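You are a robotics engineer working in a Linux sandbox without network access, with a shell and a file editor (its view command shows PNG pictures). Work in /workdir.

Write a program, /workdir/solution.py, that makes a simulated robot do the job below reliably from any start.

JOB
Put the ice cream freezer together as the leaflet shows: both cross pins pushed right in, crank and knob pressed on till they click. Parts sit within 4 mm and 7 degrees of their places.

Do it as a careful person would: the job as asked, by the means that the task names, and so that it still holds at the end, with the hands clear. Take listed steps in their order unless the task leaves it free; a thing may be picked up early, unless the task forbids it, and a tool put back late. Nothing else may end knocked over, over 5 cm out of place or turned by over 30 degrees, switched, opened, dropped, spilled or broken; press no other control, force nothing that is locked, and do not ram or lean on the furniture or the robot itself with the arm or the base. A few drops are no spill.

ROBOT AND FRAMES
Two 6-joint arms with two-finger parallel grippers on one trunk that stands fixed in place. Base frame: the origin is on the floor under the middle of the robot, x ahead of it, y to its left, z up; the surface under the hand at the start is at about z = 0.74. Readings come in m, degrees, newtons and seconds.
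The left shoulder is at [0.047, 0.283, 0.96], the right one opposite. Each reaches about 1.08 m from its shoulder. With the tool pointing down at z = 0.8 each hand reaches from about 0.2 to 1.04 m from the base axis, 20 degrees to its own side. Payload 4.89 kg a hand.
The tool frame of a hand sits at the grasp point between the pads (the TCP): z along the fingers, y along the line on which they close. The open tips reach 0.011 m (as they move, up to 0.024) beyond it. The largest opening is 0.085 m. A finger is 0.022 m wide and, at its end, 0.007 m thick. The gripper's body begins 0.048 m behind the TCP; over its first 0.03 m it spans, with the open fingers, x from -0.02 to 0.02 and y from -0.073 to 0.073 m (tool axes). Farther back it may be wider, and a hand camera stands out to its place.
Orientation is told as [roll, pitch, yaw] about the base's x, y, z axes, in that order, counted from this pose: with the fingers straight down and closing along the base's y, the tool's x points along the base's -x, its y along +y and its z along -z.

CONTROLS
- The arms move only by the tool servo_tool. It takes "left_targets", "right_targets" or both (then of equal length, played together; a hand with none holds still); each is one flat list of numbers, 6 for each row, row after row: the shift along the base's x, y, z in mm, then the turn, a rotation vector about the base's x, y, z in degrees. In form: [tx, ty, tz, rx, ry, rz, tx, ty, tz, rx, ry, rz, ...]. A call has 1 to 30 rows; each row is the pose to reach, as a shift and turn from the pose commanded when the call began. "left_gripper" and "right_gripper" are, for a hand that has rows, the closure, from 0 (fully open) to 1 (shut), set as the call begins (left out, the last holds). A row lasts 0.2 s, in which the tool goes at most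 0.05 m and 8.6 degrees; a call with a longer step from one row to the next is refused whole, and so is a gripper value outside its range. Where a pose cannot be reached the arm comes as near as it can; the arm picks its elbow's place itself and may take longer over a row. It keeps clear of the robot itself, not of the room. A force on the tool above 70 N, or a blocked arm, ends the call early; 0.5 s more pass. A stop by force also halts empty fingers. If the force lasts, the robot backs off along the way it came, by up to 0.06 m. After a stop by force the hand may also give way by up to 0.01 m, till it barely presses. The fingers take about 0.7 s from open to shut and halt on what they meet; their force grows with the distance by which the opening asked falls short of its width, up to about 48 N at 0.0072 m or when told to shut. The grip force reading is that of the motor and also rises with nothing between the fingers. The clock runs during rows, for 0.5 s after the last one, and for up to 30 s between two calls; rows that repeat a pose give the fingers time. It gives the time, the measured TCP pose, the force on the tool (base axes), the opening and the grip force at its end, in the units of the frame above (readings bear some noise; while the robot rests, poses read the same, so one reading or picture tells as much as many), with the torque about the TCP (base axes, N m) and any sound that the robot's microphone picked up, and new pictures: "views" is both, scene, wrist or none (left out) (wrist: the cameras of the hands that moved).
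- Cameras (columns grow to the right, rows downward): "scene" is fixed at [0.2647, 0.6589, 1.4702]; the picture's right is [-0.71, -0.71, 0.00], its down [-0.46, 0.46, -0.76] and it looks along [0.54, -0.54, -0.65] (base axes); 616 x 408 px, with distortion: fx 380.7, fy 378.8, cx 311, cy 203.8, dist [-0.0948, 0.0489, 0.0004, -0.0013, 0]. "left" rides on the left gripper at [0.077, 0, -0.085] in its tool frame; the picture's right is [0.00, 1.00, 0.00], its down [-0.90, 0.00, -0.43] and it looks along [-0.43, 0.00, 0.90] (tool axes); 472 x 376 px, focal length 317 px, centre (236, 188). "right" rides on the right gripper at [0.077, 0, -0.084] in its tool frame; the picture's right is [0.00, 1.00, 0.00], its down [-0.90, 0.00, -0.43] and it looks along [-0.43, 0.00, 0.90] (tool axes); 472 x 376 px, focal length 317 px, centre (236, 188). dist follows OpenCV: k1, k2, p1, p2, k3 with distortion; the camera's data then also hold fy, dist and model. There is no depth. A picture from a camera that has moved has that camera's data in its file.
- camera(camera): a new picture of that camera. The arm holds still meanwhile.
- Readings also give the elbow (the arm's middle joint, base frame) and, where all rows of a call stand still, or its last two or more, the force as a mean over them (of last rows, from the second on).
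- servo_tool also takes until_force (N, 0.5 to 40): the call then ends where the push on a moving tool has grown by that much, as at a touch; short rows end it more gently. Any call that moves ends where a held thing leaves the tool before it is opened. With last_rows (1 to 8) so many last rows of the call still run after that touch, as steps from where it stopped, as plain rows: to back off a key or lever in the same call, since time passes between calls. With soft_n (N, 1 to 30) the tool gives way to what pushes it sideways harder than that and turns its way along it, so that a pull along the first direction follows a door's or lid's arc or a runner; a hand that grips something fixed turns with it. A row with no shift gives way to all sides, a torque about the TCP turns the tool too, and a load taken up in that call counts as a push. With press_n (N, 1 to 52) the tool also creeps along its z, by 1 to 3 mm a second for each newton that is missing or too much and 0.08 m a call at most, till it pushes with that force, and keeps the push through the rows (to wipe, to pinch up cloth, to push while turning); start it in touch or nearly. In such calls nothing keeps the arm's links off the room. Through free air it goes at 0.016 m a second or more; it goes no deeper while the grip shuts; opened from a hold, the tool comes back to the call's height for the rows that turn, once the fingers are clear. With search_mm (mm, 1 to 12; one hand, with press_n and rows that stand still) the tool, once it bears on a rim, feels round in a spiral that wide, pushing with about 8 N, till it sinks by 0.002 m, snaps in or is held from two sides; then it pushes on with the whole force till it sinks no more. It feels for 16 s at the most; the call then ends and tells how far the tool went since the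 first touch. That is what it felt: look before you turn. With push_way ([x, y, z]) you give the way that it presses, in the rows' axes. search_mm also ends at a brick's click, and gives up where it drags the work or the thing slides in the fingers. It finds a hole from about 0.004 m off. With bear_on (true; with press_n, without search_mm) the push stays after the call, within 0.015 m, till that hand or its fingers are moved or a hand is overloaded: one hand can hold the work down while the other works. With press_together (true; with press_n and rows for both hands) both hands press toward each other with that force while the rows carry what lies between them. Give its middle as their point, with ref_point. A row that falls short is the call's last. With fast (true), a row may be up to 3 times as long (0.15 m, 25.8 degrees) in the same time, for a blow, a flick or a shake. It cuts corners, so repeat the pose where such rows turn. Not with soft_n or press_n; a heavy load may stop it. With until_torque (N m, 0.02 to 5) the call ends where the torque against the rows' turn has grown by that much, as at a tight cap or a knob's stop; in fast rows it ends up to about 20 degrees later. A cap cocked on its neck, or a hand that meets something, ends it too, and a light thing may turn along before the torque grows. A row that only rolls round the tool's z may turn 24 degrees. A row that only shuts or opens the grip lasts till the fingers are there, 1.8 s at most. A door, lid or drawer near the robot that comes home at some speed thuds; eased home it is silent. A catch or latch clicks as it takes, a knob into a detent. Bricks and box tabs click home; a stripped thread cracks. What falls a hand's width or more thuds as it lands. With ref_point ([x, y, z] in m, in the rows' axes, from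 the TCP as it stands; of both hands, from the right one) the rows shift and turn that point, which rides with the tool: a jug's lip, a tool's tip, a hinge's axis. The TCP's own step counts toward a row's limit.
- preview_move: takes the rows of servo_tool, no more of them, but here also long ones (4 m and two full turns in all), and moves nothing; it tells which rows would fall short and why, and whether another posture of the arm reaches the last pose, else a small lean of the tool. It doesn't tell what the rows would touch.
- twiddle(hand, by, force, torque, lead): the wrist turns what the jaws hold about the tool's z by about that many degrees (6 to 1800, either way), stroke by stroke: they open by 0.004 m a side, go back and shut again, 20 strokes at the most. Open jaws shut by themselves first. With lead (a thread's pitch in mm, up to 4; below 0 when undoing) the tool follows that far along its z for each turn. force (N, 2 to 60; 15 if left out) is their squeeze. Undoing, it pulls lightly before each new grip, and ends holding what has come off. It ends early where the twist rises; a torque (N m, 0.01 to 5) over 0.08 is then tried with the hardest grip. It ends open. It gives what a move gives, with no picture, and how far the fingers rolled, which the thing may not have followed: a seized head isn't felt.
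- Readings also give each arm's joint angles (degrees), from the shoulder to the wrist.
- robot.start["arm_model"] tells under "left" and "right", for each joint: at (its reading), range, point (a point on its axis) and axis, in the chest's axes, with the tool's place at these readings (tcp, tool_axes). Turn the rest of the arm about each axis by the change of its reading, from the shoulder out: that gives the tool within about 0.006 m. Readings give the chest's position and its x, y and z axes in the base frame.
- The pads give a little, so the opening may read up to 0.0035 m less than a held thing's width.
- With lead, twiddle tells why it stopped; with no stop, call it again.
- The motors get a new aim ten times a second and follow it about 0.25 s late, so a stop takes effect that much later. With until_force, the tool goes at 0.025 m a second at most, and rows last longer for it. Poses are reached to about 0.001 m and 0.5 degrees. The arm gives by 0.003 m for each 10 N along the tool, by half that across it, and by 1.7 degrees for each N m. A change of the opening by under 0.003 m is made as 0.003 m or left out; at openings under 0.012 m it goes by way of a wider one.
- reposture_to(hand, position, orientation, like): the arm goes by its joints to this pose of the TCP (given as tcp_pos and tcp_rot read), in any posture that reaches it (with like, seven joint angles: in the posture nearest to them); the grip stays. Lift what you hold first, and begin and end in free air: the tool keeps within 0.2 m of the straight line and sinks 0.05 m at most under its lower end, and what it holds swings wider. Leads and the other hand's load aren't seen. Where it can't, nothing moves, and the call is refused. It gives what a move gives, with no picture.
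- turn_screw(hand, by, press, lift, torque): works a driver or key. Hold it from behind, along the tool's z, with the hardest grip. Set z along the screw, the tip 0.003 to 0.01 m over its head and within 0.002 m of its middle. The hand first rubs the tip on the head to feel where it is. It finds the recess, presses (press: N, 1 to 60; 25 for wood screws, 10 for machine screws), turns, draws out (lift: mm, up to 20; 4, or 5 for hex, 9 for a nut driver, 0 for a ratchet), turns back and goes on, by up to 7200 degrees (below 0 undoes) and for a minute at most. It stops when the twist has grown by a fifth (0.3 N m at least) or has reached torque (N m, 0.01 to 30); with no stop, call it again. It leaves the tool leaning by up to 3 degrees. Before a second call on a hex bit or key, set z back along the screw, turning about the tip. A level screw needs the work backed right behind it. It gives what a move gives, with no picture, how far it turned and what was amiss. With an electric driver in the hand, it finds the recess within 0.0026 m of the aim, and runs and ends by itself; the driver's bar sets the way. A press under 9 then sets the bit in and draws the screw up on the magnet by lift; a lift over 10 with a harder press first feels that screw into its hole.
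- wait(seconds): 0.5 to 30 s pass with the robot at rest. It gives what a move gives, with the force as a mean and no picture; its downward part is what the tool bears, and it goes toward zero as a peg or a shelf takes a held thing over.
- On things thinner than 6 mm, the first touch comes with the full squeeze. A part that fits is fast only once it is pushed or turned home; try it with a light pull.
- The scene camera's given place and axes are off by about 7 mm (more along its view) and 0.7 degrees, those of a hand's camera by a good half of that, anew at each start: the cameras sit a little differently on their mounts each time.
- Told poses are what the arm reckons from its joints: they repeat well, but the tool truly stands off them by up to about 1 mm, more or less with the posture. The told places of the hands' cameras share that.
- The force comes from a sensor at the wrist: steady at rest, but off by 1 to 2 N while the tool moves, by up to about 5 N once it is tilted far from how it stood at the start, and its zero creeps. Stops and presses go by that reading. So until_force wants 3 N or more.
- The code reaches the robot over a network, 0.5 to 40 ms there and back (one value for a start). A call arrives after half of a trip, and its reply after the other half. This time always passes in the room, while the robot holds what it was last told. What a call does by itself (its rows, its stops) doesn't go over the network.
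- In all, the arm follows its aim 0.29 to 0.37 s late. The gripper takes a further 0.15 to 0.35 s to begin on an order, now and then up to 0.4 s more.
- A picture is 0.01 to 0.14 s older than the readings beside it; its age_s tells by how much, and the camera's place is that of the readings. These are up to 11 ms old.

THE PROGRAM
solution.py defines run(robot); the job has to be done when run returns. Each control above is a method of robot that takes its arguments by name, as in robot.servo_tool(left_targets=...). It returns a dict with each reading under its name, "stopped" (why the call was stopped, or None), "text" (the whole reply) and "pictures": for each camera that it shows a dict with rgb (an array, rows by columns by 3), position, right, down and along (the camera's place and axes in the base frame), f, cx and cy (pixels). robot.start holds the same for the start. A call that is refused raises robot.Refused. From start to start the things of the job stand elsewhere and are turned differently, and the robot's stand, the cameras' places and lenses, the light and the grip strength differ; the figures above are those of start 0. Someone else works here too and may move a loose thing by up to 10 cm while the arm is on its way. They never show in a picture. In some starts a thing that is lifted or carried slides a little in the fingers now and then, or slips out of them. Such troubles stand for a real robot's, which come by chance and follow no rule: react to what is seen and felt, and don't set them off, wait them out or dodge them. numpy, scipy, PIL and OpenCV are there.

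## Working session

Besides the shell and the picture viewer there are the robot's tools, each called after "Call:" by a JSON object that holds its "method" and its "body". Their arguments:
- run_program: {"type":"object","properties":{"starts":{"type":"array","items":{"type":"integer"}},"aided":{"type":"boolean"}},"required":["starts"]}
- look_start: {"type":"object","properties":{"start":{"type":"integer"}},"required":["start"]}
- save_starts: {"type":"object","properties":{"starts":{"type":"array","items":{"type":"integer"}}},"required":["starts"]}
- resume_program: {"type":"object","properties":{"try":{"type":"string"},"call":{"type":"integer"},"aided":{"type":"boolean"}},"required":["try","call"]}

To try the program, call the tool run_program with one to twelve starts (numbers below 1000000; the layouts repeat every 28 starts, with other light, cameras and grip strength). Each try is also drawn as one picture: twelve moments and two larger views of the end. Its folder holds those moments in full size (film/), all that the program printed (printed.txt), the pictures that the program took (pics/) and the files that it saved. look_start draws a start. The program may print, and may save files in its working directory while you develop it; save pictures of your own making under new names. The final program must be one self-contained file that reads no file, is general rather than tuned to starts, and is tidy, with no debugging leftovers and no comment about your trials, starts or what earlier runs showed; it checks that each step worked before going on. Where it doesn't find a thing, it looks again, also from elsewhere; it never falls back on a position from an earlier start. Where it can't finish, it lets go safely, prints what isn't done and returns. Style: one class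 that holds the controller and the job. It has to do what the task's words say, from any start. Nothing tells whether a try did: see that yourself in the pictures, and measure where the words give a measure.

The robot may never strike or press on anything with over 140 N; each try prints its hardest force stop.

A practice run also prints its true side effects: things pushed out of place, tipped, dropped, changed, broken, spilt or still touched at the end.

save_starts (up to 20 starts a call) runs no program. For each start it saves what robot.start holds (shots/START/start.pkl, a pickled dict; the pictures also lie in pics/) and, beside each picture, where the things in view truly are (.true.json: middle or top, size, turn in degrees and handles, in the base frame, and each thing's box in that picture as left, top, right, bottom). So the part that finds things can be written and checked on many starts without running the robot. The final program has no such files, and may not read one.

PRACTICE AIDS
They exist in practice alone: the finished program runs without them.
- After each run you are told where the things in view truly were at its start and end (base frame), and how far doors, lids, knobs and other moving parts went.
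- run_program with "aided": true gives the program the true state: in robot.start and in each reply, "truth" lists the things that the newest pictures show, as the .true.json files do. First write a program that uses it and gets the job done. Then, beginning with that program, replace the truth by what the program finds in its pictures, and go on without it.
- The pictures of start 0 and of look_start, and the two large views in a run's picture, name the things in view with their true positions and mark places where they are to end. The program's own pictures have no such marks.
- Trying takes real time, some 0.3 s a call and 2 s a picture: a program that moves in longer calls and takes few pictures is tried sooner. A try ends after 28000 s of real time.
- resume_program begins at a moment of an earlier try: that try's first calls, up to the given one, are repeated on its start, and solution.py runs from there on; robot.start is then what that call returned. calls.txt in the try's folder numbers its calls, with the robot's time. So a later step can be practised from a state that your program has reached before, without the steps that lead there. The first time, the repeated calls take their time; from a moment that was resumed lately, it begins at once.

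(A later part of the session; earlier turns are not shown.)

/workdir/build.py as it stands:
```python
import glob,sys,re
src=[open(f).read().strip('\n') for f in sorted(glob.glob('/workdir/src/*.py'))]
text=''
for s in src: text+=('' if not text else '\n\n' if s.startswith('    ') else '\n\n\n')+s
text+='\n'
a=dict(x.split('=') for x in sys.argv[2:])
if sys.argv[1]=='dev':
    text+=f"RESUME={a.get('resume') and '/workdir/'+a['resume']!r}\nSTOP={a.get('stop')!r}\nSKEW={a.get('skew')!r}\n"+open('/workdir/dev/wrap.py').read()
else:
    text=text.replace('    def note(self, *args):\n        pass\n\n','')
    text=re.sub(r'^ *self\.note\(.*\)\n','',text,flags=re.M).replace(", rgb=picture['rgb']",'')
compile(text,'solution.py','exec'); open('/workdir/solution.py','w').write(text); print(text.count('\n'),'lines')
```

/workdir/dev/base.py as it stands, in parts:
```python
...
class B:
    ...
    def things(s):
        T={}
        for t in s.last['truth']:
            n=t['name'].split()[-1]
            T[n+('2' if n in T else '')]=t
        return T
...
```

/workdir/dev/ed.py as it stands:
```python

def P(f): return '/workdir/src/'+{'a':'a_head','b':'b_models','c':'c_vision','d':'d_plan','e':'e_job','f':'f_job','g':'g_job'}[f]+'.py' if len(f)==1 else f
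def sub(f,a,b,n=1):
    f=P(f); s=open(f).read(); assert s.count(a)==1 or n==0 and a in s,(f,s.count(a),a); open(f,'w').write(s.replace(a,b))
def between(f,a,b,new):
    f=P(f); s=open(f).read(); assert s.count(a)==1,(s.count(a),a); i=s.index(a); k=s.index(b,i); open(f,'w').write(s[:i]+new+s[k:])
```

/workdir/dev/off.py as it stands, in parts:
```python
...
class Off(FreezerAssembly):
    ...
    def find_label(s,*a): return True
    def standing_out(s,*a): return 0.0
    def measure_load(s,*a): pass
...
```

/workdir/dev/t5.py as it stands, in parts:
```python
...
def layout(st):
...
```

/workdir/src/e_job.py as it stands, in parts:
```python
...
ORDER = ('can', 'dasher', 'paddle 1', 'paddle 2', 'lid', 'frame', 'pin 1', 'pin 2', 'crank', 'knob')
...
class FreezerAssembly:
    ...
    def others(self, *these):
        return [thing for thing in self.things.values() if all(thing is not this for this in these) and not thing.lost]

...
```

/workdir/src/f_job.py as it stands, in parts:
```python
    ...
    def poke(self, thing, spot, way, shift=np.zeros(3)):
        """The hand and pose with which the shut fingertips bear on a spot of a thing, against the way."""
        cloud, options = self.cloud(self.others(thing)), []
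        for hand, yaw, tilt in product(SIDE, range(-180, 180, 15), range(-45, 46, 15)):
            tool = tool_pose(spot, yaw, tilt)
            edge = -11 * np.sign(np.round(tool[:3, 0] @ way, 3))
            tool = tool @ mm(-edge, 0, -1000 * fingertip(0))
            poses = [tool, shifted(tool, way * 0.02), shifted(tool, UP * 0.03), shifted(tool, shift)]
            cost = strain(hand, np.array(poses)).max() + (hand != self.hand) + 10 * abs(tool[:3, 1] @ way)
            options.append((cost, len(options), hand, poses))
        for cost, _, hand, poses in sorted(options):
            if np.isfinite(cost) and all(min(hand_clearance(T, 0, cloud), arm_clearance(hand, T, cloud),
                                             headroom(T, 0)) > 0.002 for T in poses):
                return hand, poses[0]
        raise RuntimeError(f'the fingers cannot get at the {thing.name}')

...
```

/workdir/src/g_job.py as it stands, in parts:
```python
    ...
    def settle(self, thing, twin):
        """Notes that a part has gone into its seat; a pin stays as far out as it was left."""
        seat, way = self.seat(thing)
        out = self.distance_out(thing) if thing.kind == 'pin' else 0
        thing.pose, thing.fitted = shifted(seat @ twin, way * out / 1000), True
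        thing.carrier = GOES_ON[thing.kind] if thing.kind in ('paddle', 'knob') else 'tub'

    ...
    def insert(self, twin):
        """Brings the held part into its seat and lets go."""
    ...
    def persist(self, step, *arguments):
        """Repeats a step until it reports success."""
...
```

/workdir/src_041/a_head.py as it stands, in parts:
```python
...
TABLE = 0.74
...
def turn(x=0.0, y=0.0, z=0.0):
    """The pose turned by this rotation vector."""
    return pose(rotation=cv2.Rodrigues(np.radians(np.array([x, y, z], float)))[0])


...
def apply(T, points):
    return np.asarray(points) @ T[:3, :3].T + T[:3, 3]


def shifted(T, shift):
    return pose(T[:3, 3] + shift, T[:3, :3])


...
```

Call:
{"method": "resume_program", "body": {"try": "043_start104", "call": 315, "aided": true}}

```text
start 104: the program ran to its end; ended at 828 s after 113 calls; force stops 0; side effects: none; picture: runs/044_start104/film.png
truly, at the start (base frame, m): ice cream freezer tub middle [0.844, 0.001, 0.828], turned -113.0 degrees; cream can middle [0.694, 0.244, 0.798], turned -137.0 degrees; freezer dasher middle [0.872, 0.197, 0.831], turned -32.0 degrees; beech paddle middle [0.955, 0.309, 0.804], turned -63.0 degrees; beech paddle middle [1.005, 0.334, 0.804], turned -63.0 degrees; can lid middle [0.702, 0.389, 0.756], turned -122.0 degrees; crank frame middle [0.923, -0.287, 0.752], turned -86.0 degrees; cross pin middle [0.683, -0.072, 0.748], turned -176.0 degrees; cross pin middle [0.661, -0.147, 0.748], turned -79.0 degrees; freezer crank middle [0.835, -0.258, 0.752], turned -86.0 degrees; crank knob middle [0.655, -0.29, 0.753], turned 17.0 degrees
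truly, at the end (base frame, m): ice cream freezer tub middle [0.761, 0.011, 0.828], turned -90.0 degrees; cream can middle [0.76, 0.012, 0.812], turned -121.0 degrees; can lid middle [0.76, 0.013, 0.878], turned 172.0 degrees; crank frame middle [0.76, 0.012, 0.91], turned 90.0 degrees; cross pin middle [0.749, -0.076, 0.906], turned -90.0 degrees; cross pin middle [0.749, 0.1, 0.906], turned -89.0 degrees; freezer crank middle [0.76, -0.02, 0.939], turned -90.0 degrees; crank knob middle [0.76, -0.054, 0.954], turned -30.0 degrees
The freezer is put together.
calls 428 pics 36 t 828 cpu 14 MB 173
```

```bash
cd /workdir; grep -vE "^   \[" runs/044_start104/log.txt | cut -c1-160 | head -36; grep -E "p4 " runs/044_start104/log.txt | cut -c1-150
```

```text
315 ===== install crank call 315 cpu 1.82
315 plan crank 0 0.78 right <807 -265 773 lean0 yaw0> <760 11 955 lean0 yaw90>
318 track crank 0.22 1.00 [-1.6 -1.0 0.1 0.1 0.1 4.4] | err [24.6 3.4 4.3] y1 t172 z729
322 seek crank 0.67 <715 -271 764 lean7 yaw-179>
333 seek crank 0.74 <728 -241 753 lean90 yaw-176>
333 plan crank 1 11.15 right <731 -275 768 lean40 yaw-87> <778 -300 774 lean50 yaw30>
337 track crank 0.79 1.00 [0.6 0.1 -0.1 -0.0 -0.0 -0.1] | err [-1.1 1.8 0.7] y4 t87 z738
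340 track crank 0.72 1.00 [0.0 -0.2 -0.0 -0.1 -0.0 -0.1] | err [-1.1 1.5 0.7] y4 t87 z738
340 track crank 0.74 2.00 [0.0 -0.0 -0.0 -0.1 0.0 0.0] | err [-1.1 1.5 0.7] y4 t87 z738
342 closed 25.90 25.40
343 gripped 0.83 [0.1 -0.1 -0.3 -0.8 -0.0 -0.2]
345 load crank 0.82 | err [-0.2 1.3 -0.3] y4 t87 z768
347 load crank 0.69 | err [-0.4 -1.6 -0.7] y121 t2 z770
348 set [0.9 -0.2 -0.4 -0.1 -0.1 0.2]
351 track crank 0.81 1.00 [-0.3 -0.7 -0.3 -0.1 -0.1 -0.4] | err [-0.7 -1.6 0.1] y121 t0 z740
351 plan crank 0 0.94 right <791 -293 773 lean0 yaw-60> <760 11 955 lean0 yaw90>
353 track crank 0.82 1.00 [0.7 0.4 0.2 0.1 0.1 0.9] | err [-0.5 -1.5 0.4] y121 t0 z740
356 track crank 0.80 1.00 [0.4 0.4 0.0 -0.1 -0.1 -0.1] | err [-0.0 -1.0 0.3] y121 t0 z740
356 track crank 0.79 1.95 [-0.1 -0.1 -0.0 -0.0 0.0 -0.0] | err [-0.1 -1.1 0.3] y121 t0 z740
358 closed 25.60 25.40
359 gripped 0.70 [0.1 -0.2 -0.1 -0.2 -0.2 -0.5]
361 load crank 0.68 0.77 [0.1 0.2 -0.0 0.3 -0.3 0.1] | err [0.1 -1.1 -1.4] y120 t0 z769
363 load crank 0.66 | err [-0.7 -1.3 -0.7] y-90 t1 z969
363 track tub 0.95 0.52 [-0.2 -0.0 0.0 0.0 -0.0 -0.0] | err [-0.7 -1.1 -0.7] y-90 t0 z740
363 track frame 0.58 0.43 [0.0 0.1 -0.0 -0.0 0.0 0.2] | err [0.1 -1.7 0.3] y90 t0 z898
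365 load crank 0.68 | err [-0.2 -1.5 -1.2] y-90 t1 z947
365 track tub 0.92 0.55 [-0.1 -0.2 -0.2 -0.0 0.0 -0.1] | err [-0.7 -1.2 -0.9] y-90 t0 z740
365 track frame 0.63 0.52 [-0.1 -0.2 0.0 0.0 0.0 0.1] | err [0.0 -2.0 0.1] y90 t0 z898
371 load crank 0.66 | err [-0.4 -1.4 0.1] y-90 t0 z924
371 track tub 0.91 0.56 [0.1 0.5 -0.1 0.1 -0.0 0.0] | err [-0.6 -1.1 -1.0] y-90 t0 z740
371 track frame 0.83 0.56 [-0.1 0.2 -0.1 -0.1 -0.0 0.0] | err [0.0 -1.7 -0.0] y90 t0 z898
371 insert crank 2.41
374 track tub 0.91 0.64 [-0.0 -0.6 0.3 -0.1 -0.0 0.0] | err [-0.6 -1.3 -0.7] y-90 t0 z740
374 seated crank 0.68 0.95 1.89 | err [-0.7 -1.6 0.2] y-90 t0 z924
380 pressed crank -1.17 True
382 track crank 0.92 0.78 [1.0 0.6 0.1 -0.0 -0.0 0.3] | err [0.3 -1.0 -0.6] y-90 t0 z923
   [326] r4 p4 p 804.7 -262.8 796.4 r -0 0 0 F -0 0 4 w0.0 T-0.09 0.01 0.03  
   [327] r4 p4 p 817.5 -255.4 793.7 r 0 0 0 F -0 -0 -0 w0.0 T0.01 -0.05 0.02  
   [328] r4 p4 p 830.1 -248.0 787.5 r 0 0 0 F -0 -0 0 w0.0 T0.00 -0.06 0.02  
```

```bash
cd /workdir/dev; cat > t8.py <<'EOF'
# planner on parts lying any way (no simulator)
from t5 import *
import io,contextlib
for st in map(int,sys.argv[1:]):
    j=layout(st); rng=np.random.default_rng(st+100); out=[]
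    j.persist(j.place_tub)
    for name in ORDER:
        t=j.things[name]; rests=t.shape.rests
        pickrest={'can':[1],'dasher':range(1,7),'paddle':[0,1],'pin':[0,1],'crank':[0,1,2],'knob':[0]}.get(t.kind,[0])
        cloud=cKDTree(j.cloud(j.others(t))[:,:2]); k=rng.choice(list(pickrest)); keep=t.pose
        for _ in range(300):
            T=turn(z=rng.uniform(0,360))@rests[k]; T=shifted(T,np.r_[keep[:2,3]+rng.normal(0,0.06,2)-apply(T,t.shape.middle)[:2],TABLE])
            P=apply(T,t.shape.cloud)
            if cloud.query(P[:,:2])[0].min()>0.003 and apply(T,t.shape.middle)[0]>0.61: break
        t.pose,t.carrier=T,None; j.log=[]
        buf=io.StringIO()
        try:
            with contextlib.redirect_stdout(buf): j.persist(j.install,name)
            if 'DRAG' in ' '.join(j.log) or buf.getvalue(): out.append(f"{name}:{sum('DRAG' in x for x in j.log)}d{buf.getvalue().count('Trying')}t")
        except Exception as e:
            out.append(f'FAIL {name} rest{k} at {apply(T,t.shape.middle)[:2].round(2)} {e!r} {set(buf.getvalue().splitlines())}'); j.load=None; j.settle(t,np.eye(4)); t.lost=False
    print(st,' '.join(out)[:260],flush=True)
EOF
sed -i "s/    def standing_out(s,\*a): return 0.0/    def standing_out(s,*a): return 0.0\n    def locate(s,t): t.lost=False/" off.py
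(seq 0 27 | OMP_NUM_THREADS=1 timeout 570 xargs -P 2 -n 1 python t8.py) > /tmp/t8.txt 2>&1; head -40 /tmp/t8.txt | cut -c1-270
```

```text
1 paddle 1:1d0t paddle 2:1d0t
0 paddle 2:1d0t FAIL pin 1 rest1 at [ 0.69 -0.03] LookupError('too many attempts') {'Trying again: no clear way there'}
3 paddle 1:1d0t pin 2:1d0t
2 FAIL dasher rest2 at [1.05 0.05] LookupError('too many attempts') {'Trying again: there is no way to take the dasher'}
4 paddle 1:1d0t paddle 2:1d0t pin 1:1d0t pin 2:1d0t
5 paddle 1:1d0t paddle 2:1d0t pin 2:1d0t
6 can:1d0t paddle 2:1d0t pin 2:1d0t
7 paddle 1:1d0t pin 2:1d0t
8 paddle 2:1d0t pin 1:1d0t
9 paddle 1:1d0t pin 1:1d0t
10 paddle 1:1d0t pin 1:1d0t pin 2:1d0t
12 
13 paddle 1:1d0t paddle 2:1d0t pin 2:1d0t
11 FAIL dasher rest3 at [1.14 0.39] LookupError('too many attempts') {'Trying again: there is no way to take the dasher'} paddle 1:1d0t
14 paddle 2:1d0t pin 1:1d0t
15 paddle 1:1d0t pin 2:1d0t
16 dasher:1d0t paddle 1:1d0t
17 pin 1:1d0t
18 paddle 2:3d0t pin 1:1d0t
19 
20 paddle 1:1d0t paddle 2:1d0t pin 1:1d0t pin 2:1d0t
21 paddle 1:1d0t pin 2:1d0t
23 paddle 1:1d0t pin 2:1d0t
22 paddle 2:1d0t FAIL lid rest0 at [1.13 0.27] LookupError('too many attempts') {'Trying again: there is no way to take the lid'} pin 1:1d0t
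24 pin 1:1d0t pin 2:1d0t
25 pin 1:1d0t pin 2:1d0t
26 paddle 2:1d0t pin 1:1d0t
27 paddle 1:1d0t pin 1:1d0t pin 2:1d0t
```

```bash
cd /workdir; python - <<'EOF'
import sys; sys.path.insert(0,'/workdir/dev')
from ed import *
sub('f',"""            options.append((cost, len(options), hand, poses))
""","""            options.append((cost + self.chance.uniform(0, 0.5 * self.setbacks), len(options), hand, poses))
""")
EOF
python build.py dev; cd dev; python t8.py 0 | cut -c1-200; cat sum.sh
```

```text
1999 lines
0 paddle 2:1d0t pin 1:2d1t
#!/bin/bash
# short summary of run folders: troubles, retried inserts, poor seat checks
for d in "$@"; do echo "== $d"; grep -E "!!!!|seek|DRAG" $d/log.txt | cut -c1-120; awk '/ insert /{v=$NF; lim=($3=="paddle")?62:($3=="crank"||$3=="knob")?8:($3=="pin")?3:4; if(v>=lim)print}' $d/log.txt; grep -E " seated " $d/log.txt | awk '{for(i=1;i<=NF;i++) if($i=="|"){ if($(i-3)<0.5||$(i-1)>4||$(i-2)<0.15) print; break}}' | cut -c1-100; grep -E " align " $d/log.txt | awk '{if($4>3.5||$4<-3.5)print}'; grep -E " pressed (pin|paddle)" $d/log.txt; done
```

Call:
{"method": "run_program", "body": {"starts": [106,110,111,112,113,114,115,116,117], "aided": true}}

```text
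start 106: the program ran to its end; ended at 592 s after 323 calls; force stops 0; side effects: none; picture: runs/045_start106/film.png
truly, at the start (base frame, m): ice cream freezer tub middle [0.789, -0.019, 0.828], turned -161.0 degrees; cream can middle [0.678, 0.177, 0.798], turned -156.0 degrees; freezer dasher middle [1.005, 0.143, 0.831], turned 59.0 degrees; beech paddle middle [0.828, 0.308, 0.804], turned -62.0 degrees; beech paddle middle [0.877, 0.334, 0.804], turned -62.0 degrees; can lid middle [1.052, 0.266, 0.756], turned 84.0 degrees; crank frame middle [0.895, -0.392, 0.752], turned 4.0 degrees; cross pin middle [0.773, -0.286, 0.748], turned -170.0 degrees; cross pin middle [0.78, -0.207, 0.748], turned 163.0 degrees; freezer crank middle [0.875, -0.217, 0.756], turned -125.0 degrees; crank knob middle [0.7, -0.232, 0.753], turned 102.0 degrees; paddle holder middle [0.853, 0.321, 0.758], turned -62.0 degrees
truly, at the end (base frame, m): ice cream freezer tub middle [0.757, 0.02, 0.828], turned -91.0 degrees; cream can middle [0.757, 0.02, 0.812], turned -135.0 degrees; can lid middle [0.757, 0.02, 0.878], turned 61.0 degrees; crank frame middle [0.757, 0.02, 0.91], turned 89.0 degrees; cross pin middle [0.746, 0.108, 0.906], turned -89.0 degrees; cross pin middle [0.744, -0.067, 0.906], turned -92.0 degrees; freezer crank middle [0.757, -0.012, 0.939], turned -90.0 degrees; crank knob middle [0.757, -0.046, 0.954], turned -165.0 degrees
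The freezer is put together.
calls 323 pics 112 t 592 cpu 90 MB 243

start 110: the program ran to its end; ended at 811 s after 417 calls; force stops 0; side effects: none; picture: runs/045_start110/film.png
truly, at the start (base frame, m): ice cream freezer tub middle [0.859, -0.023, 0.828], turned -101.0 degrees; cream can middle [0.681, 0.026, 0.798], turned 31.0 degrees; freezer dasher middle [0.952, 0.159, 0.831], turned 90.0 degrees; beech paddle middle [0.888, 0.282, 0.804], turned -81.0 degrees; beech paddle middle [0.943, 0.291, 0.804], turned -81.0 degrees; can lid middle [0.788, 0.337, 0.756], turned 11.0 degrees; crank frame middle [0.926, -0.338, 0.752], turned -84.0 degrees; cross pin middle [0.631, -0.117, 0.748], turned 142.0 degrees; cross pin middle [0.786, -0.272, 0.748], turned -102.0 degrees; freezer crank middle [0.778, -0.367, 0.752], turned -45.0 degrees; crank knob middle [0.684, -0.254, 0.753], turned -61.0 degrees; paddle holder middle [0.916, 0.287, 0.758], turned -81.0 degrees
truly, at the end (base frame, m): ice cream freezer tub middle [0.751, 0.05, 0.828], turned -89.0 degrees; cream can middle [0.751, 0.052, 0.812], turned 36.0 degrees; can lid middle [0.751, 0.051, 0.878], turned -14.0 degrees; crank frame middle [0.751, 0.051, 0.91], turned 91.0 degrees; cross pin middle [0.738, 0.139, 0.906], turned -89.0 degrees; cross pin middle [0.741, -0.037, 0.906], turned -89.0 degrees; freezer crank middle [0.751, 0.019, 0.939], turned -89.0 degrees; crank knob middle [0.752, -0.015, 0.954], turned -26.0 degrees
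Trying again: the fingers missed the pin 1
Trying again: the crank slipped out
The freezer is put together.
calls 417 pics 146 t 811 cpu 100 MB 243

start 111: the program ran to its end; ended at 1020 s after 585 calls; force stops 0; side effects: freezer grip on the floor; picture: runs/045_start111/film.png
truly, at the start (base frame, m): ice cream freezer tub middle [0.835, -0.032, 0.828], turned -91.0 degrees; cream can middle [0.672, 0.026, 0.798], turned -152.0 degrees; freezer dasher middle [0.812, 0.216, 0.831], turned 136.0 degrees; beech paddle middle [0.866, 0.361, 0.804], turned -88.0 degrees; beech paddle middle [0.922, 0.363, 0.804], turned -88.0 degrees; can lid middle [0.688, 0.279, 0.756], turned 55.0 degrees; crank frame middle [0.823, -0.392, 0.752], turned -82.0 degrees; cross pin middle [0.682, -0.191, 0.748], turned 78.0 degrees; cross pin middle [0.725, -0.282, 0.748], turned -133.0 degrees; freezer crank middle [0.889, -0.206, 0.752], turned -173.0 degrees; crank knob middle [0.651, -0.344, 0.753], turned 118.0 degrees
truly, at the end (base frame, m): ice cream freezer tub middle [0.721, 0.01, 0.828], turned -90.0 degrees; cream can middle [0.72, 0.01, 0.812], turned -127.0 degrees; can lid middle [0.72, 0.01, 0.878], turned 13.0 degrees; crank frame middle [0.72, 0.01, 0.91], turned 90.0 degrees; cross pin middle [0.708, 0.098, 0.906], turned -90.0 degrees; cross pin middle [0.709, -0.077, 0.906], turned -90.0 degrees; freezer crank middle [0.72, -0.021, 0.939], turned -90.0 degrees; crank knob middle [0.881, -0.16, 0.013], turned 127.0 degrees
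Trying again: the paddle 2 slipped out
Trying again: the paddle 2 does not go in
Trying again: the paddle 2 does not go in
Trying again: the knob slipped out
Stopped (the knob is nowhere in sight). Not done: knob.
calls 585 pics 203 t 1020 cpu 123 MB 315

start 112: the program ran to its end; ended at 1229 s after 603 calls; force stops 0; side effects: none; picture: runs/045_start112/film.png
truly, at the start (base frame, m): ice cream freezer tub middle [1.026, 0.148, 0.828], turned 56.0 degrees; cream can middle [0.715, 0.322, 0.798], turned -132.0 degrees; freezer dasher middle [0.758, 0.118, 0.831], turned -166.0 degrees; beech paddle middle [0.909, 0.378, 0.804], turned -80.0 degrees; beech paddle middle [0.965, 0.388, 0.804], turned -80.0 degrees; can lid middle [0.67, 0.475, 0.756], turned 10.0 degrees; crank frame middle [0.923, -0.14, 0.752], turned -99.0 degrees; cross pin middle [0.688, -0.102, 0.748], turned -168.0 degrees; cross pin middle [0.811, -0.056, 0.748], turned 111.0 degrees; freezer crank middle [0.845, -0.241, 0.752], turned 97.0 degrees; crank knob middle [0.779, -0.315, 0.753], turned 3.0 degrees
truly, at the end (base frame, m): ice cream freezer tub middle [0.735, 0.077, 0.828], turned -94.0 degrees; cream can middle [0.735, 0.078, 0.812], turned 177.0 degrees; can lid middle [0.734, 0.077, 0.878], turned -32.0 degrees; crank frame middle [0.735, 0.077, 0.91], turned -94.0 degrees; cross pin middle [0.717, -0.01, 0.906], turned -94.0 degrees; cross pin middle [0.728, 0.166, 0.906], turned 89.0 degrees; freezer crank middle [0.734, 0.045, 0.939], turned -92.0 degrees; crank knob middle [0.733, 0.011, 0.954], turned -49.0 degrees
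Trying again: the dasher slipped out
Trying again: no clear way there
Trying again: no clear way there
Trying again: no clear way there
Trying again: no clear way there
Trying again: no clear way there
Trying again: no clear way there
Trying again: the pin 1 slipped out
Trying again: the crank slipped out
Trying again: the knob does not go in
The freezer is put together.
calls 603 pics 215 t 1229 cpu 153 MB 243

start 113: the program ran to its end; ended at 649 s after 349 calls; force stops 0; side effects: none; picture: runs/045_start113/film.png
truly, at the start (base frame, m): ice cream freezer tub middle [0.774, 0.009, 0.828], turned 12.0 degrees; cream can middle [0.862, 0.207, 0.798], turned 177.0 degrees; freezer dasher middle [0.964, 0.137, 0.831], turned 101.0 degrees; beech paddle middle [0.813, 0.362, 0.804], turned -59.0 degrees; beech paddle middle [0.861, 0.39, 0.804], turned -59.0 degrees; can lid middle [0.681, 0.336, 0.756], turned -36.0 degrees; crank frame middle [0.884, -0.317, 0.752], turned -102.0 degrees; cross pin middle [0.663, -0.154, 0.748], turned 80.0 degrees; cross pin middle [0.697, -0.223, 0.748], turned 127.0 degrees; freezer crank middle [0.775, -0.163, 0.752], turned -109.0 degrees; crank knob middle [0.742, -0.388, 0.753], turned -130.0 degrees; paddle holder middle [0.837, 0.376, 0.758], turned -59.0 degrees
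truly, at the end (base frame, m): ice cream freezer tub middle [0.712, 0.05, 0.828], turned -88.0 degrees; cream can middle [0.712, 0.051, 0.812], turned 129.0 degrees; can lid middle [0.711, 0.051, 0.878], turned -73.0 degrees; crank frame middle [0.711, 0.051, 0.91], turned -88.0 degrees; cross pin middle [0.703, -0.038, 0.906], turned -90.0 degrees; cross pin middle [0.697, 0.138, 0.906], turned -88.0 degrees; freezer crank middle [0.712, 0.019, 0.939], turned -88.0 degrees; crank knob middle [0.714, -0.015, 0.954], turned -148.0 degrees
The freezer is put together.
calls 349 pics 121 t 649 cpu 96 MB 243

start 114: the program ran to its end; ended at 610 s after 329 calls; force stops 0; side effects: none; picture: runs/045_start114/film.png
truly, at the start (base frame, m): ice cream freezer tub middle [0.781, -0.045, 0.828], turned 5.0 degrees; cream can middle [0.694, 0.138, 0.798], turned -18.0 degrees; freezer dasher middle [0.994, 0.055, 0.831], turned -3.0 degrees; beech paddle middle [0.83, 0.33, 0.804], turned -84.0 degrees; beech paddle middle [0.886, 0.336, 0.804], turned -84.0 degrees; can lid middle [0.719, 0.355, 0.756], turned 112.0 degrees; crank frame middle [0.851, -0.392, 0.752], turned 7.0 degrees; cross pin middle [0.745, -0.177, 0.748], turned -64.0 degrees; cross pin middle [0.644, -0.2, 0.748], turned 61.0 degrees; freezer crank middle [0.866, -0.274, 0.756], turned -109.0 degrees; crank knob middle [0.667, -0.333, 0.753], turned 172.0 degrees
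truly, at the end (base frame, m): ice cream freezer tub middle [0.734, 0.041, 0.828], turned -92.0 degrees; cream can middle [0.734, 0.041, 0.812], turned -39.0 degrees; can lid middle [0.735, 0.041, 0.878], turned 73.0 degrees; crank frame middle [0.735, 0.04, 0.91], turned 88.0 degrees; cross pin middle [0.719, -0.047, 0.906], turned -92.0 degrees; cross pin middle [0.725, 0.129, 0.906], turned -90.0 degrees; freezer crank middle [0.734, 0.009, 0.939], turned -91.0 degrees; crank knob middle [0.734, -0.025, 0.954], turned -168.0 degrees
The freezer is put together.
calls 329 pics 115 t 610 cpu 90 MB 244

start 115: the program ran to its end; ended at 827 s after 464 calls; force stops 0; side effects: none; picture: runs/045_start115/film.png
truly, at the start (base frame, m): ice cream freezer tub middle [0.931, 0.033, 0.828], turned -4.0 degrees; cream can middle [0.701, 0.295, 0.798], turned 78.0 degrees; freezer dasher middle [0.727, 0.098, 0.831], turned 29.0 degrees; beech paddle middle [0.857, 0.324, 0.804], turned -79.0 degrees; beech paddle middle [0.912, 0.334, 0.804], turned -79.0 degrees; can lid middle [0.941, 0.197, 0.756], turned -74.0 degrees; crank frame middle [0.937, -0.379, 0.752], turned 69.0 degrees; cross pin middle [0.679, -0.091, 0.748], turned -163.0 degrees; cross pin middle [0.785, -0.255, 0.748], turned -93.0 degrees; freezer crank middle [0.925, -0.201, 0.752], turned 140.0 degrees; crank knob middle [0.718, -0.346, 0.753], turned -76.0 degrees
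truly, at the end (base frame, m): ice cream freezer tub middle [0.758, 0.063, 0.828], turned -92.0 degrees; cream can middle [0.758, 0.064, 0.812], turned 36.0 degrees; can lid middle [0.758, 0.063, 0.878], turned -69.0 degrees; crank frame middle [0.758, 0.062, 0.91], turned 88.0 degrees; cross pin middle [0.749, 0.151, 0.906], turned -89.0 degrees; cross pin middle [0.743, -0.024, 0.906], turned -90.0 degrees; freezer crank middle [0.756, 0.031, 0.939], turned -93.0 degrees; crank knob middle [0.754, -0.003, 0.954], turned -7.0 degrees
Trying again: the pin 2 slipped out
The freezer is put together.
calls 464 pics 166 t 827 cpu 109 MB 243

start 116: the program ran to its end; ended at 975 s after 505 calls; force stops 0; side effects: freezer grip on the floor; picture: runs/045_start116/film.png
truly, at the start (base frame, m): ice cream freezer tub middle [0.762, 0.039, 0.828], turned 91.0 degrees; cream can middle [0.72, 0.247, 0.798], turned 1.0 degrees; freezer dasher middle [0.932, 0.229, 0.831], turned 160.0 degrees; beech paddle middle [0.918, 0.355, 0.804], turned -82.0 degrees; beech paddle middle [0.974, 0.363, 0.804], turned -82.0 degrees; can lid middle [0.764, 0.446, 0.756], turned 64.0 degrees; crank frame middle [0.861, -0.328, 0.752], turned 83.0 degrees; cross pin middle [0.738, -0.109, 0.748], turned -88.0 degrees; cross pin middle [0.747, -0.166, 0.748], turned 169.0 degrees; freezer crank middle [0.833, -0.164, 0.752], turned 138.0 degrees; crank knob middle [0.686, -0.275, 0.753], turned -84.0 degrees
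truly, at the end (base frame, m): ice cream freezer tub middle [0.752, 0.067, 0.828], turned -88.0 degrees; cream can middle [0.751, 0.068, 0.812], turned -13.0 degrees; can lid middle [0.751, 0.068, 0.878], turned 24.0 degrees; crank frame middle [0.751, 0.068, 0.91], turned 92.0 degrees; cross pin middle [0.737, 0.155, 0.906], turned -90.0 degrees; cross pin middle [0.742, -0.021, 0.906], turned -89.0 degrees; freezer crank middle [0.752, 0.036, 0.939], turned -89.0 degrees; crank knob middle [0.746, -0.051, 0.013], turned 115.0 degrees
Trying again: the tub slipped out
Trying again: the crank slipped out
Trying again: the crank slipped out
Trying again: the crank slipped out
Trying again: the knob slipped out
Stopped (the knob is nowhere in sight). Not done: knob.
calls 505 pics 184 t 975 cpu 116 MB 315

start 117: the program ran to its end; ended at 685 s after 368 calls; force stops 0; side effects: none; picture: runs/045_start117/film.png
truly, at the start (base frame, m): ice cream freezer tub middle [0.76, -0.005, 0.828], turned -128.0 degrees; cream can middle [0.727, 0.202, 0.798], turned 116.0 degrees; freezer dasher middle [0.959, 0.203, 0.831], turned 70.0 degrees; beech paddle middle [0.898, 0.334, 0.804], turned -102.0 degrees; beech paddle middle [0.953, 0.322, 0.804], turned -102.0 degrees; can lid middle [0.734, 0.429, 0.756], turned -33.0 degrees; crank frame middle [0.912, -0.316, 0.752], turned 102.0 degrees; cross pin middle [0.658, -0.186, 0.748], turned 122.0 degrees; cross pin middle [0.754, -0.261, 0.748], turned -109.0 degrees; freezer crank middle [0.833, -0.204, 0.756], turned -93.0 degrees; crank knob middle [0.761, -0.356, 0.753], turned 153.0 degrees
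truly, at the end (base frame, m): ice cream freezer tub middle [0.756, 0.009, 0.828], turned -91.0 degrees; cream can middle [0.756, 0.01, 0.812], turned 81.0 degrees; can lid middle [0.756, 0.01, 0.878], turned -76.0 degrees; crank frame middle [0.755, 0.009, 0.91], turned -91.0 degrees; cross pin middle [0.745, 0.097, 0.906], turned -89.0 degrees; cross pin middle [0.743, -0.078, 0.906], turned -91.0 degrees; freezer crank middle [0.756, -0.022, 0.939], turned -90.0 degrees; crank knob middle [0.756, -0.056, 0.954], turned -157.0 degrees
The freezer is put together.
calls 368 pics 132 t 684 cpu 105 MB 300
```

```bash
cd /workdir; for s in 111 116; do echo == $s; awk '/===== install knob/{f=1} f' runs/045_start$s/log.txt | grep -E "plan knob|left the tool|thud|closed|load knob|seek|track knob" | cut -c1-170 | head -24; done; for r in 032_start62 040_start86; do echo == $r; grep -B3 -A3 "knob slipped" runs/$r/log.txt | cut -c1-150; grep "seek knob" runs/$r/log.txt; done
```

```text
== 111
513 plan knob 0 4.89 right <664 -366 761 lean65 yaw-61> <715 -57 981 lean20 yaw15>
516 track knob 0.88 1.00 [0.6 0.6 0.3 -0.0 -0.0 -0.5] | err [0.0 2.6 1.1] y118 t84 z737
519 track knob 0.86 1.00 [-0.4 -0.3 0.1 -0.1 -0.0 0.2] | err [-0.3 2.4 1.2] y118 t84 z737
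519 track knob 0.87 2.00 [0.1 0.1 0.0 0.0 0.0 -0.1] | err [-0.2 2.4 1.2] y118 t84 z737
521 closed 27.80 28.00
524 load knob 0.99 | err [-0.1 1.9 1.4] y115 t84 z767
   [525] r26  p 663.6 -366.4 1008.5 r 0 65 -62 F 2 2 -1 w0.0  the held thing left the tool {'heard': 'thud'}
   [526] r4  p 663.6 -366.5 1048.1 r 0 65 -62 F 2 2 -2 w0.0  {'heard': 'thud, thud'}
530 plan knob 0 5.16 right <665 -369 763 lean65 yaw-62> <714 -57 983 lean20 yaw15>
533 track knob 0.00 0.99 [0.0 0.0 -0.1 0.1 0.0 -0.0] | err [-230.2 -181.6 741.2] y127 t85 z-9
537 seek knob 0.00 None
537 track knob 0.00 2.00 [0.0 0.0 -0.1 0.1 0.0 -0.0] | err [-230.2 -181.6 741.2] y127 t85 z-9
560 seek knob 0.16 <592 534 751 lean85 yaw-92>
583 seek knob 0.32 <1034 -318 751 lean85 yaw-172>
== 116
416 plan knob 1 8.88 right <683 -255 768 lean35 yaw96> <717 -270 785 lean50 yaw0>
419 track knob 0.99 1.00 [0.6 0.7 -0.1 -0.1 -0.0 -0.3] | err [-0.8 -0.4 1.1] y-84 t84 z737
422 track knob 0.99 1.00 [0.2 -0.4 0.1 0.0 0.0 0.0] | err [-0.6 -0.8 1.2] y-84 t84 z737
422 track knob 0.99 2.00 [-0.1 0.1 0.0 0.0 0.0 -0.0] | err [-0.6 -0.7 1.3] y-84 t84 z737
424 closed 28.00 28.00
427 load knob 0.97 | err [0.0 0.4 1.3] y-80 t84 z766
429 load knob 0.99 | err [-1.2 -0.7 0.3] y-179 t0 z770
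433 track knob 0.99 1.00 [-0.5 0.1 0.0 0.0 0.0 -0.3] | err [-1.5 -0.9 0.5] y-179 t0 z740
433 plan knob 0 -0.25 right <730 -270 791 lean0 yaw-0> <753 3 982 lean0 yaw17>
435 track knob 0.93 1.00 [1.1 -0.1 0.0 -0.0 -0.0 -0.2] | err [-0.4 -1.0 0.5] y-179 t0 z740
438 track knob 0.93 1.00 [0.3 0.0 0.1 -0.0 0.1 -2.0] | err [-0.1 -0.9 0.6] y-179 t0 z740
438 track knob 0.93 1.98 [-0.1 -0.0 0.0 -0.0 0.0 -1.7] | err [-0.2 -1.0 0.6] y-179 t0 z740
440 closed 27.60 28.00
443 load knob 0.85 | err [-0.5 -0.3 0.5] y-179 t0 z770
   [444] r19  p 730.7 -270.1 960.9 r 0 0 -4 F -1 0 -0 w0.0  the held thing left the tool {'heard': 'thud, thud'}
   [445] r3  p 730.7 -270.1 1000.7 r 0 0 -4 F -1 -0 0 w0.0  {'heard': 'thud'}
449 plan knob 0 -0.02 right <731 -270 791 lean0 yaw-64> <753 1 982 lean0 yaw17>
453 track knob 0.00 1.00 [-0.1 -0.5 -0.1 0.0 -0.1 -0.0] | err [-15.2 -219.0 749.6] y115 t86 z-6
457 seek knob 0.00 None
457 track knob 0.00 2.00 [1.7 -0.2 -0.1 0.0 -0.1 0.0] | err [-15.2 -219.0 749.6] y115 t86 z-6
480 seek knob 0.00 None
503 seek knob 0.00 None
== 032_start62
364 load knob 0.93 | err [-0.4 -0.8 1.7] y-99 t84 z766
   [365] r19  p 717.4 -370.7 817.5 r 0 -32 17 F -0 1 0 w0.0  the held thing left the tool 
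   [366] r4  p 717.3 -370.7 857.6 r 0 -32 17 F -1 0 -1 w0.0  
366 !!!! RuntimeError('the knob slipped out')
   [367] r11 g0.00 p 615.9 -369.1 1007.8 r -0 0 0 F 0 1 -0 w85.1  
   [369] r12 g0.00 p 695.2 -265.1 1007.8 r 0 -0 -75 F -1 -0 -0 w85.1  
370 seek knob 0.89 <690 -298 751 lean85 yaw139>
370 seek knob 0.89 <690 -298 751 lean85 yaw139>
== 040_start86
308 load knob 0.87 | err [0.6 -0.7 0.5] y-179 t0 z770
   [309] r18  p 730.7 -284.3 981.9 r -0 -0 -2 F -1 -1 0 w0.0  the held thing left the tool {'heard': 'thud'}
   [310] r4  p 730.6 -284.6 1022.0 r -0 -0 -2 F -0 -0 0 w0.0  
310 !!!! RuntimeError('the knob slipped out')
   [311] r10 g0.00 p 625.4 -15.6 1087.8 r 0 -0 25 F 0 -0 1 w85.1  
   [313] r13 g0.00 p 653.9 111.6 1087.1 r -0 0 -50 F -1 -1 1 w85.1  
314 track tub 0.96 1.50 [0.8 0.8 -0.2 0.2 0.0 -0.1] | err [1.2 -0.0 -0.3] y-90 t0 z740
321 seek knob 0.91 <659 -91 751 lean85 yaw-156>
```

```bash
cd /workdir; bash dev/sum.sh runs/045_start11[01256] | cut -c1-130
```

```text
== runs/045_start110
208 !!!! RuntimeError('the fingers missed the pin 1')
219 seek pin 1 0.85 <711 -172 748 lean90 yaw146>
299 !!!! RuntimeError('the crank slipped out')
303 seek crank 0.70 <783 -314 753 lean90 yaw72>
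239 insert pin 1 33.77
244 insert pin 1 33.94
282 seated pin 2 0.00 0.00 0.00 | err [-1.8 0.4 0.4] y-89 t2 z897
280 pressed pin 2 -0.74 False
== runs/045_start111
51 seek tub 0.76 <894 -104 739 lean0 yaw-90>
147 !!!! RuntimeError('the paddle 2 slipped out')
152 seek paddle 2 0.81 <769 79 743 lean90 yaw-12>
235 !!!! RuntimeError('the paddle 2 does not go in')
324 !!!! RuntimeError('the paddle 2 does not go in')
526 !!!! RuntimeError('the knob slipped out')
537 seek knob 0.00 None
560 seek knob 0.16 <592 534 751 lean85 yaw-92>
583 seek knob 0.32 <1034 -318 751 lean85 yaw-172>
583 !!!! LookupError('the knob is nowhere in sight')
177 insert paddle 2 69.38
184 insert paddle 2 68.72
191 insert paddle 2 68.93
198 insert paddle 2 68.44
205 insert paddle 2 79.01
212 insert paddle 2 69.11
219 insert paddle 2 69.40
226 insert paddle 2 68.18
233 insert paddle 2 78.84
266 insert paddle 2 70.29
273 insert paddle 2 70.33
280 insert paddle 2 70.41
287 insert paddle 2 69.91
294 insert paddle 2 79.72
301 insert paddle 2 79.56
308 insert paddle 2 69.55
315 insert paddle 2 79.04
322 insert paddle 2 79.47
428 insert pin 1 35.60
433 insert pin 1 33.83
== runs/045_start112
36 !!!! RuntimeError('the dasher slipped out')
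40 seek dasher 0.82 <751 75 740 lean0 yaw-169>
221 !!!! RuntimeError('no clear way there')
229 !!!! RuntimeError('no clear way there')
237 !!!! RuntimeError('no clear way there')
245 !!!! RuntimeError('no clear way there')
253 !!!! RuntimeError('no clear way there')
261 !!!! RuntimeError('no clear way there')
279 !!!! RuntimeError('the pin 1 slipped out')
291 seek pin 1 0.87 <888 15 748 lean90 yaw-2>
388 !!!! RuntimeError('the crank slipped out')
393 seek crank 0.70 <806 -122 753 lean90 yaw-179>
540 !!!! RuntimeError('the knob does not go in')
333 insert pin 2 34.11
498 insert knob 22.62
503 insert knob 22.39
508 insert knob 22.97
513 insert knob 23.34
518 insert knob 24.36
523 insert knob 23.78
528 insert knob 23.89
533 insert knob 24.86
538 insert knob 22.06
569 insert knob 22.42
574 insert knob 22.16
579 insert knob 21.29
584 insert knob 23.54
== runs/045_start115
269 !!!! RuntimeError('the pin 2 slipped out')
273 seek pin 2 0.72 <718 -266 748 lean90 yaw-75>
210 insert pin 1 39.18
215 insert pin 1 38.66
220 insert pin 1 35.24
225 insert pin 1 38.91
230 insert pin 1 33.09
235 insert pin 1 38.96
295 insert pin 2 34.31
300 insert pin 2 36.00
305 insert pin 2 34.47
310 insert pin 2 37.11
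429 insert knob 22.06
434 insert knob 22.33
439 insert knob 23.71
444 insert knob 24.89
251 seated pin 1 0.00 0.00 0.94 | err [-1.9 0.3 0.2] y-93 t3 z896
326 seated pin 2 0.00 0.00 0.36 | err [-0.2 -1.0 0.1] y-90 t45 z893
454 seated knob 0.95 1.00 4.17 | err [-1.2 -0.6 2.7] y-7 t0 z933
249 pressed pin 1 0.94 False
324 pressed pin 2 0.36 False
== runs/045_start116
39 !!!! RuntimeError('the tub slipped out')
43 seek tub 0.84 <749 73 740 lean0 yaw-95>
310 !!!! RuntimeError('the crank slipped out')
321 seek crank 0.76 <784 -259 740 lean0 yaw-101>
334 !!!! RuntimeError('the crank slipped out')
345 seek crank 0.77 <767 -306 740 lean0 yaw-119>
359 !!!! RuntimeError('the crank slipped out')
364 seek crank 0.67 <728 -121 753 lean90 yaw123>
445 !!!! RuntimeError('the knob slipped out')
457 seek knob 0.00 None
480 seek knob 0.00 None
503 seek knob 0.00 None
503 !!!! LookupError('the knob is nowhere in sight')
219 insert pin 1 35.01
224 insert pin 1 34.50
260 seated pin 2 0.00 0.00 -0.00 | err [0.3 -1.3 0.2] y-90 t2 z896
258 pressed pin 2 -0.19 False
```

```bash
cd /workdir; sed -n '/^20[0-9] ===== install pin 1/,/^279 !!!!/p' runs/045_start112/log.txt | grep -vE "track tub|g0.00" | cut -c1-150 | head -40; grep -E "=====" runs/045_start112/log.txt | cut -c1-50 | tr '\n' ';'; echo; awk '$1>=490 && $1<=520 || /^   \[(49|50|51)[0-9]\]/' runs/045_start112/log.txt | grep -vE "track tub" | cut -c1-150 | head -50
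```

```text
24 ===== place_tub call 24 cpu 63.51;80 ===== install can call 80 cpu 83.77;102 ===== install dasher call 102 cpu 85.63;126 ===== install paddle 1 call 126 cpu 89.26;149 ===== install paddle 2 call 149 cpu 92.12;170 ===== install lid call 170 cpu 94.53;192 ===== install frame call 192 cpu 97.07;217 ===== install pin 1 call 217 cpu 99.08;315 ===== install pin 2 call 315 cpu 119.99;342 ===== install crank call 342 cpu 122.25;463 ===== install knob call 463 cpu 136.34;600 ===== inspect call 600 cpu 152.61;
   [490] r5  p 729.3 -274.8 820.6 r -0 0 0 F -0 0 -0 w27.5  
491 load knob 0.92 | err [-0.2 -0.7 -0.3] y-29 t1 z770
   [492] r19  p 729.7 11.5 1032.3 r -0 -0 25 F -0 -0 0 w27.5  
493 load knob 0.85 0.92 [-0.2 0.1 0.4 0.4 0.6 0.0] | err [-0.3 -0.1 0.4] y-4 t1 z982
493 track crank 0.80 0.92 [-0.5 1.1 0.1 0.0 -0.0 0.3] | err [0.9 -1.0 -0.0] y-94 t0 z923
   [494] r4 u4 p 729.8 11.1 1011.0 r -1 -0 25 F -0 -1 0 w27.5  
495 load knob 0.91 | err [0.0 -0.7 0.6] y-4 t1 z961
495 track crank 0.84 0.68 [0.1 0.3 0.1 0.0 -0.0 -0.2] | err [0.7 -0.8 -0.2] y-94 t0 z923
   [496] r2 u4 p 730.4 12.1 1011.2 r -1 -0 25 F -0 -0 -0 w27.5  
   [497] r8 u4 s1 p 729.8 11.4 1003.6 r -1 -0 25 F -1 -1 -1 w27.5 TOUCH 
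498 load knob 0.89 0.96 [-0.2 0.0 0.2 0.1 1.1 0.0] | err [0.2 -0.2 0.2] y-4 t1 z953
498 track crank 0.90 0.56 [0.0 -0.2 0.1 0.0 -0.0 0.3] | err [1.2 -0.8 -0.2] y-94 t0 z923
498 insert knob 22.62
   [499] r2  p 730.3 11.6 1011.2 r -1 -0 25 F -1 -0 -0 w27.5  
500 load knob 0.93 | err [-0.8 -0.5 0.9] y-4 t1 z961
500 track crank 0.82 0.68 [0.0 -0.2 0.1 0.0 -0.0 -0.0] | err [1.0 -1.0 0.1] y-94 t0 z923
   [501] r2 u4 p 731.1 11.5 1011.6 r -1 -2 25 F -0 0 0 w27.5  
   [502] r8 u4 s1 p 730.8 11.0 1003.2 r -1 -2 25 F -0 -0 -0 w27.5 TOUCH 
503 load knob 0.81 0.98 [-0.2 -0.1 0.2 0.2 1.7 0.0] | err [-0.0 -0.6 1.1] y-4 t2 z952
503 track crank 0.89 0.63 [0.1 -0.1 0.1 0.0 -0.0 0.2] | err [0.1 0.0 0.0] y-93 t0 z923
503 insert knob 22.39
   [504] r2  p 731.0 11.2 1011.0 r -1 -2 25 F -0 -1 -0 w27.5  
505 load knob 0.96 | err [0.1 -0.6 0.9] y-4 t2 z960
505 track crank 0.88 0.77 [-0.0 0.2 0.1 0.0 -0.0 0.1] | err [0.3 0.1 0.1] y-93 t0 z923
   [506] r2 u4 p 730.9 11.8 1010.7 r -1 -3 26 F -1 -0 -0 w27.5  
   [507] r8 u4 s1 p 730.8 11.7 1004.2 r -1 -3 26 F -1 0 -0 w27.5 TOUCH 
508 load knob 0.94 | err [-0.2 -0.8 0.3] y-4 t1 z954
508 track crank 0.89 0.73 [-0.1 -0.2 0.1 0.0 -0.0 0.0] | err [0.5 0.1 0.4] y-93 t0 z923
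508 insert knob 22.97
   [509] r2  p 731.0 11.8 1011.7 r -1 -3 26 F -0 -0 -1 w27.5  
510 load knob 0.93 | err [-0.3 0.1 0.7] y-4 t1 z961
510 track crank 0.87 0.82 [0.0 -0.1 0.1 0.0 -0.0 -0.0] | err [0.3 -0.0 0.4] y-93 t0 z923
   [511] r2 u4 p 731.6 11.2 1011.4 r -1 -3 26 F -0 -0 -0 w27.5  
   [512] r8 u4 s1 p 731.1 11.0 1003.6 r -1 -4 26 F -1 -0 0 w27.5 TOUCH 
513 load knob 0.68 0.99 [-0.2 -0.0 0.3 0.1 3.1 0.0] | err [-0.1 -0.8 1.0] y-4 t3 z953
513 track crank 0.89 0.73 [0.0 -0.2 0.0 0.0 -0.0 0.7] | err [0.8 -0.6 0.4] y-92 t0 z923
513 insert knob 23.34
   [514] r2  p 731.8 10.9 1011.0 r -1 -3 26 F -1 -0 0 w27.5  
515 load knob 1.00 | err [0.4 -0.9 1.3] y-4 t3 z960
515 track crank 0.88 0.83 [-0.0 0.1 0.1 0.0 -0.0 0.0] | err [1.0 -0.5 0.5] y-92 t0 z923
   [516] r2 u4 p 732.0 10.3 1010.9 r -1 -6 26 F -0 -0 0 w27.5  
   [517] r8 u4 s1 p 731.9 10.4 1004.4 r -1 -6 26 F 0 -0 0 w27.5 TOUCH 
518 load knob 0.68 0.97 [-0.1 -0.0 0.2 0.1 3.1 0.0] | err [-0.9 -0.3 1.0] y-3 t3 z953
518 track crank 0.89 0.82 [-0.3 -0.4 0.0 0.0 -0.0 0.6] | err [1.0 -0.6 0.5] y-92 t0 z923
518 insert knob 24.36
   [519] r2  p 731.8 10.1 1010.4 r -1 -6 26 F -1 -0 0 w27.5  
520 load knob 0.99 | err [-0.3 -0.2 0.7] y-3 t3 z959
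520 track crank 0.89 0.85 [-0.0 0.1 -0.0 -0.0 -0.0 -0.0] | err [0.4 -0.5 0.3] y-92 t0 z923
```

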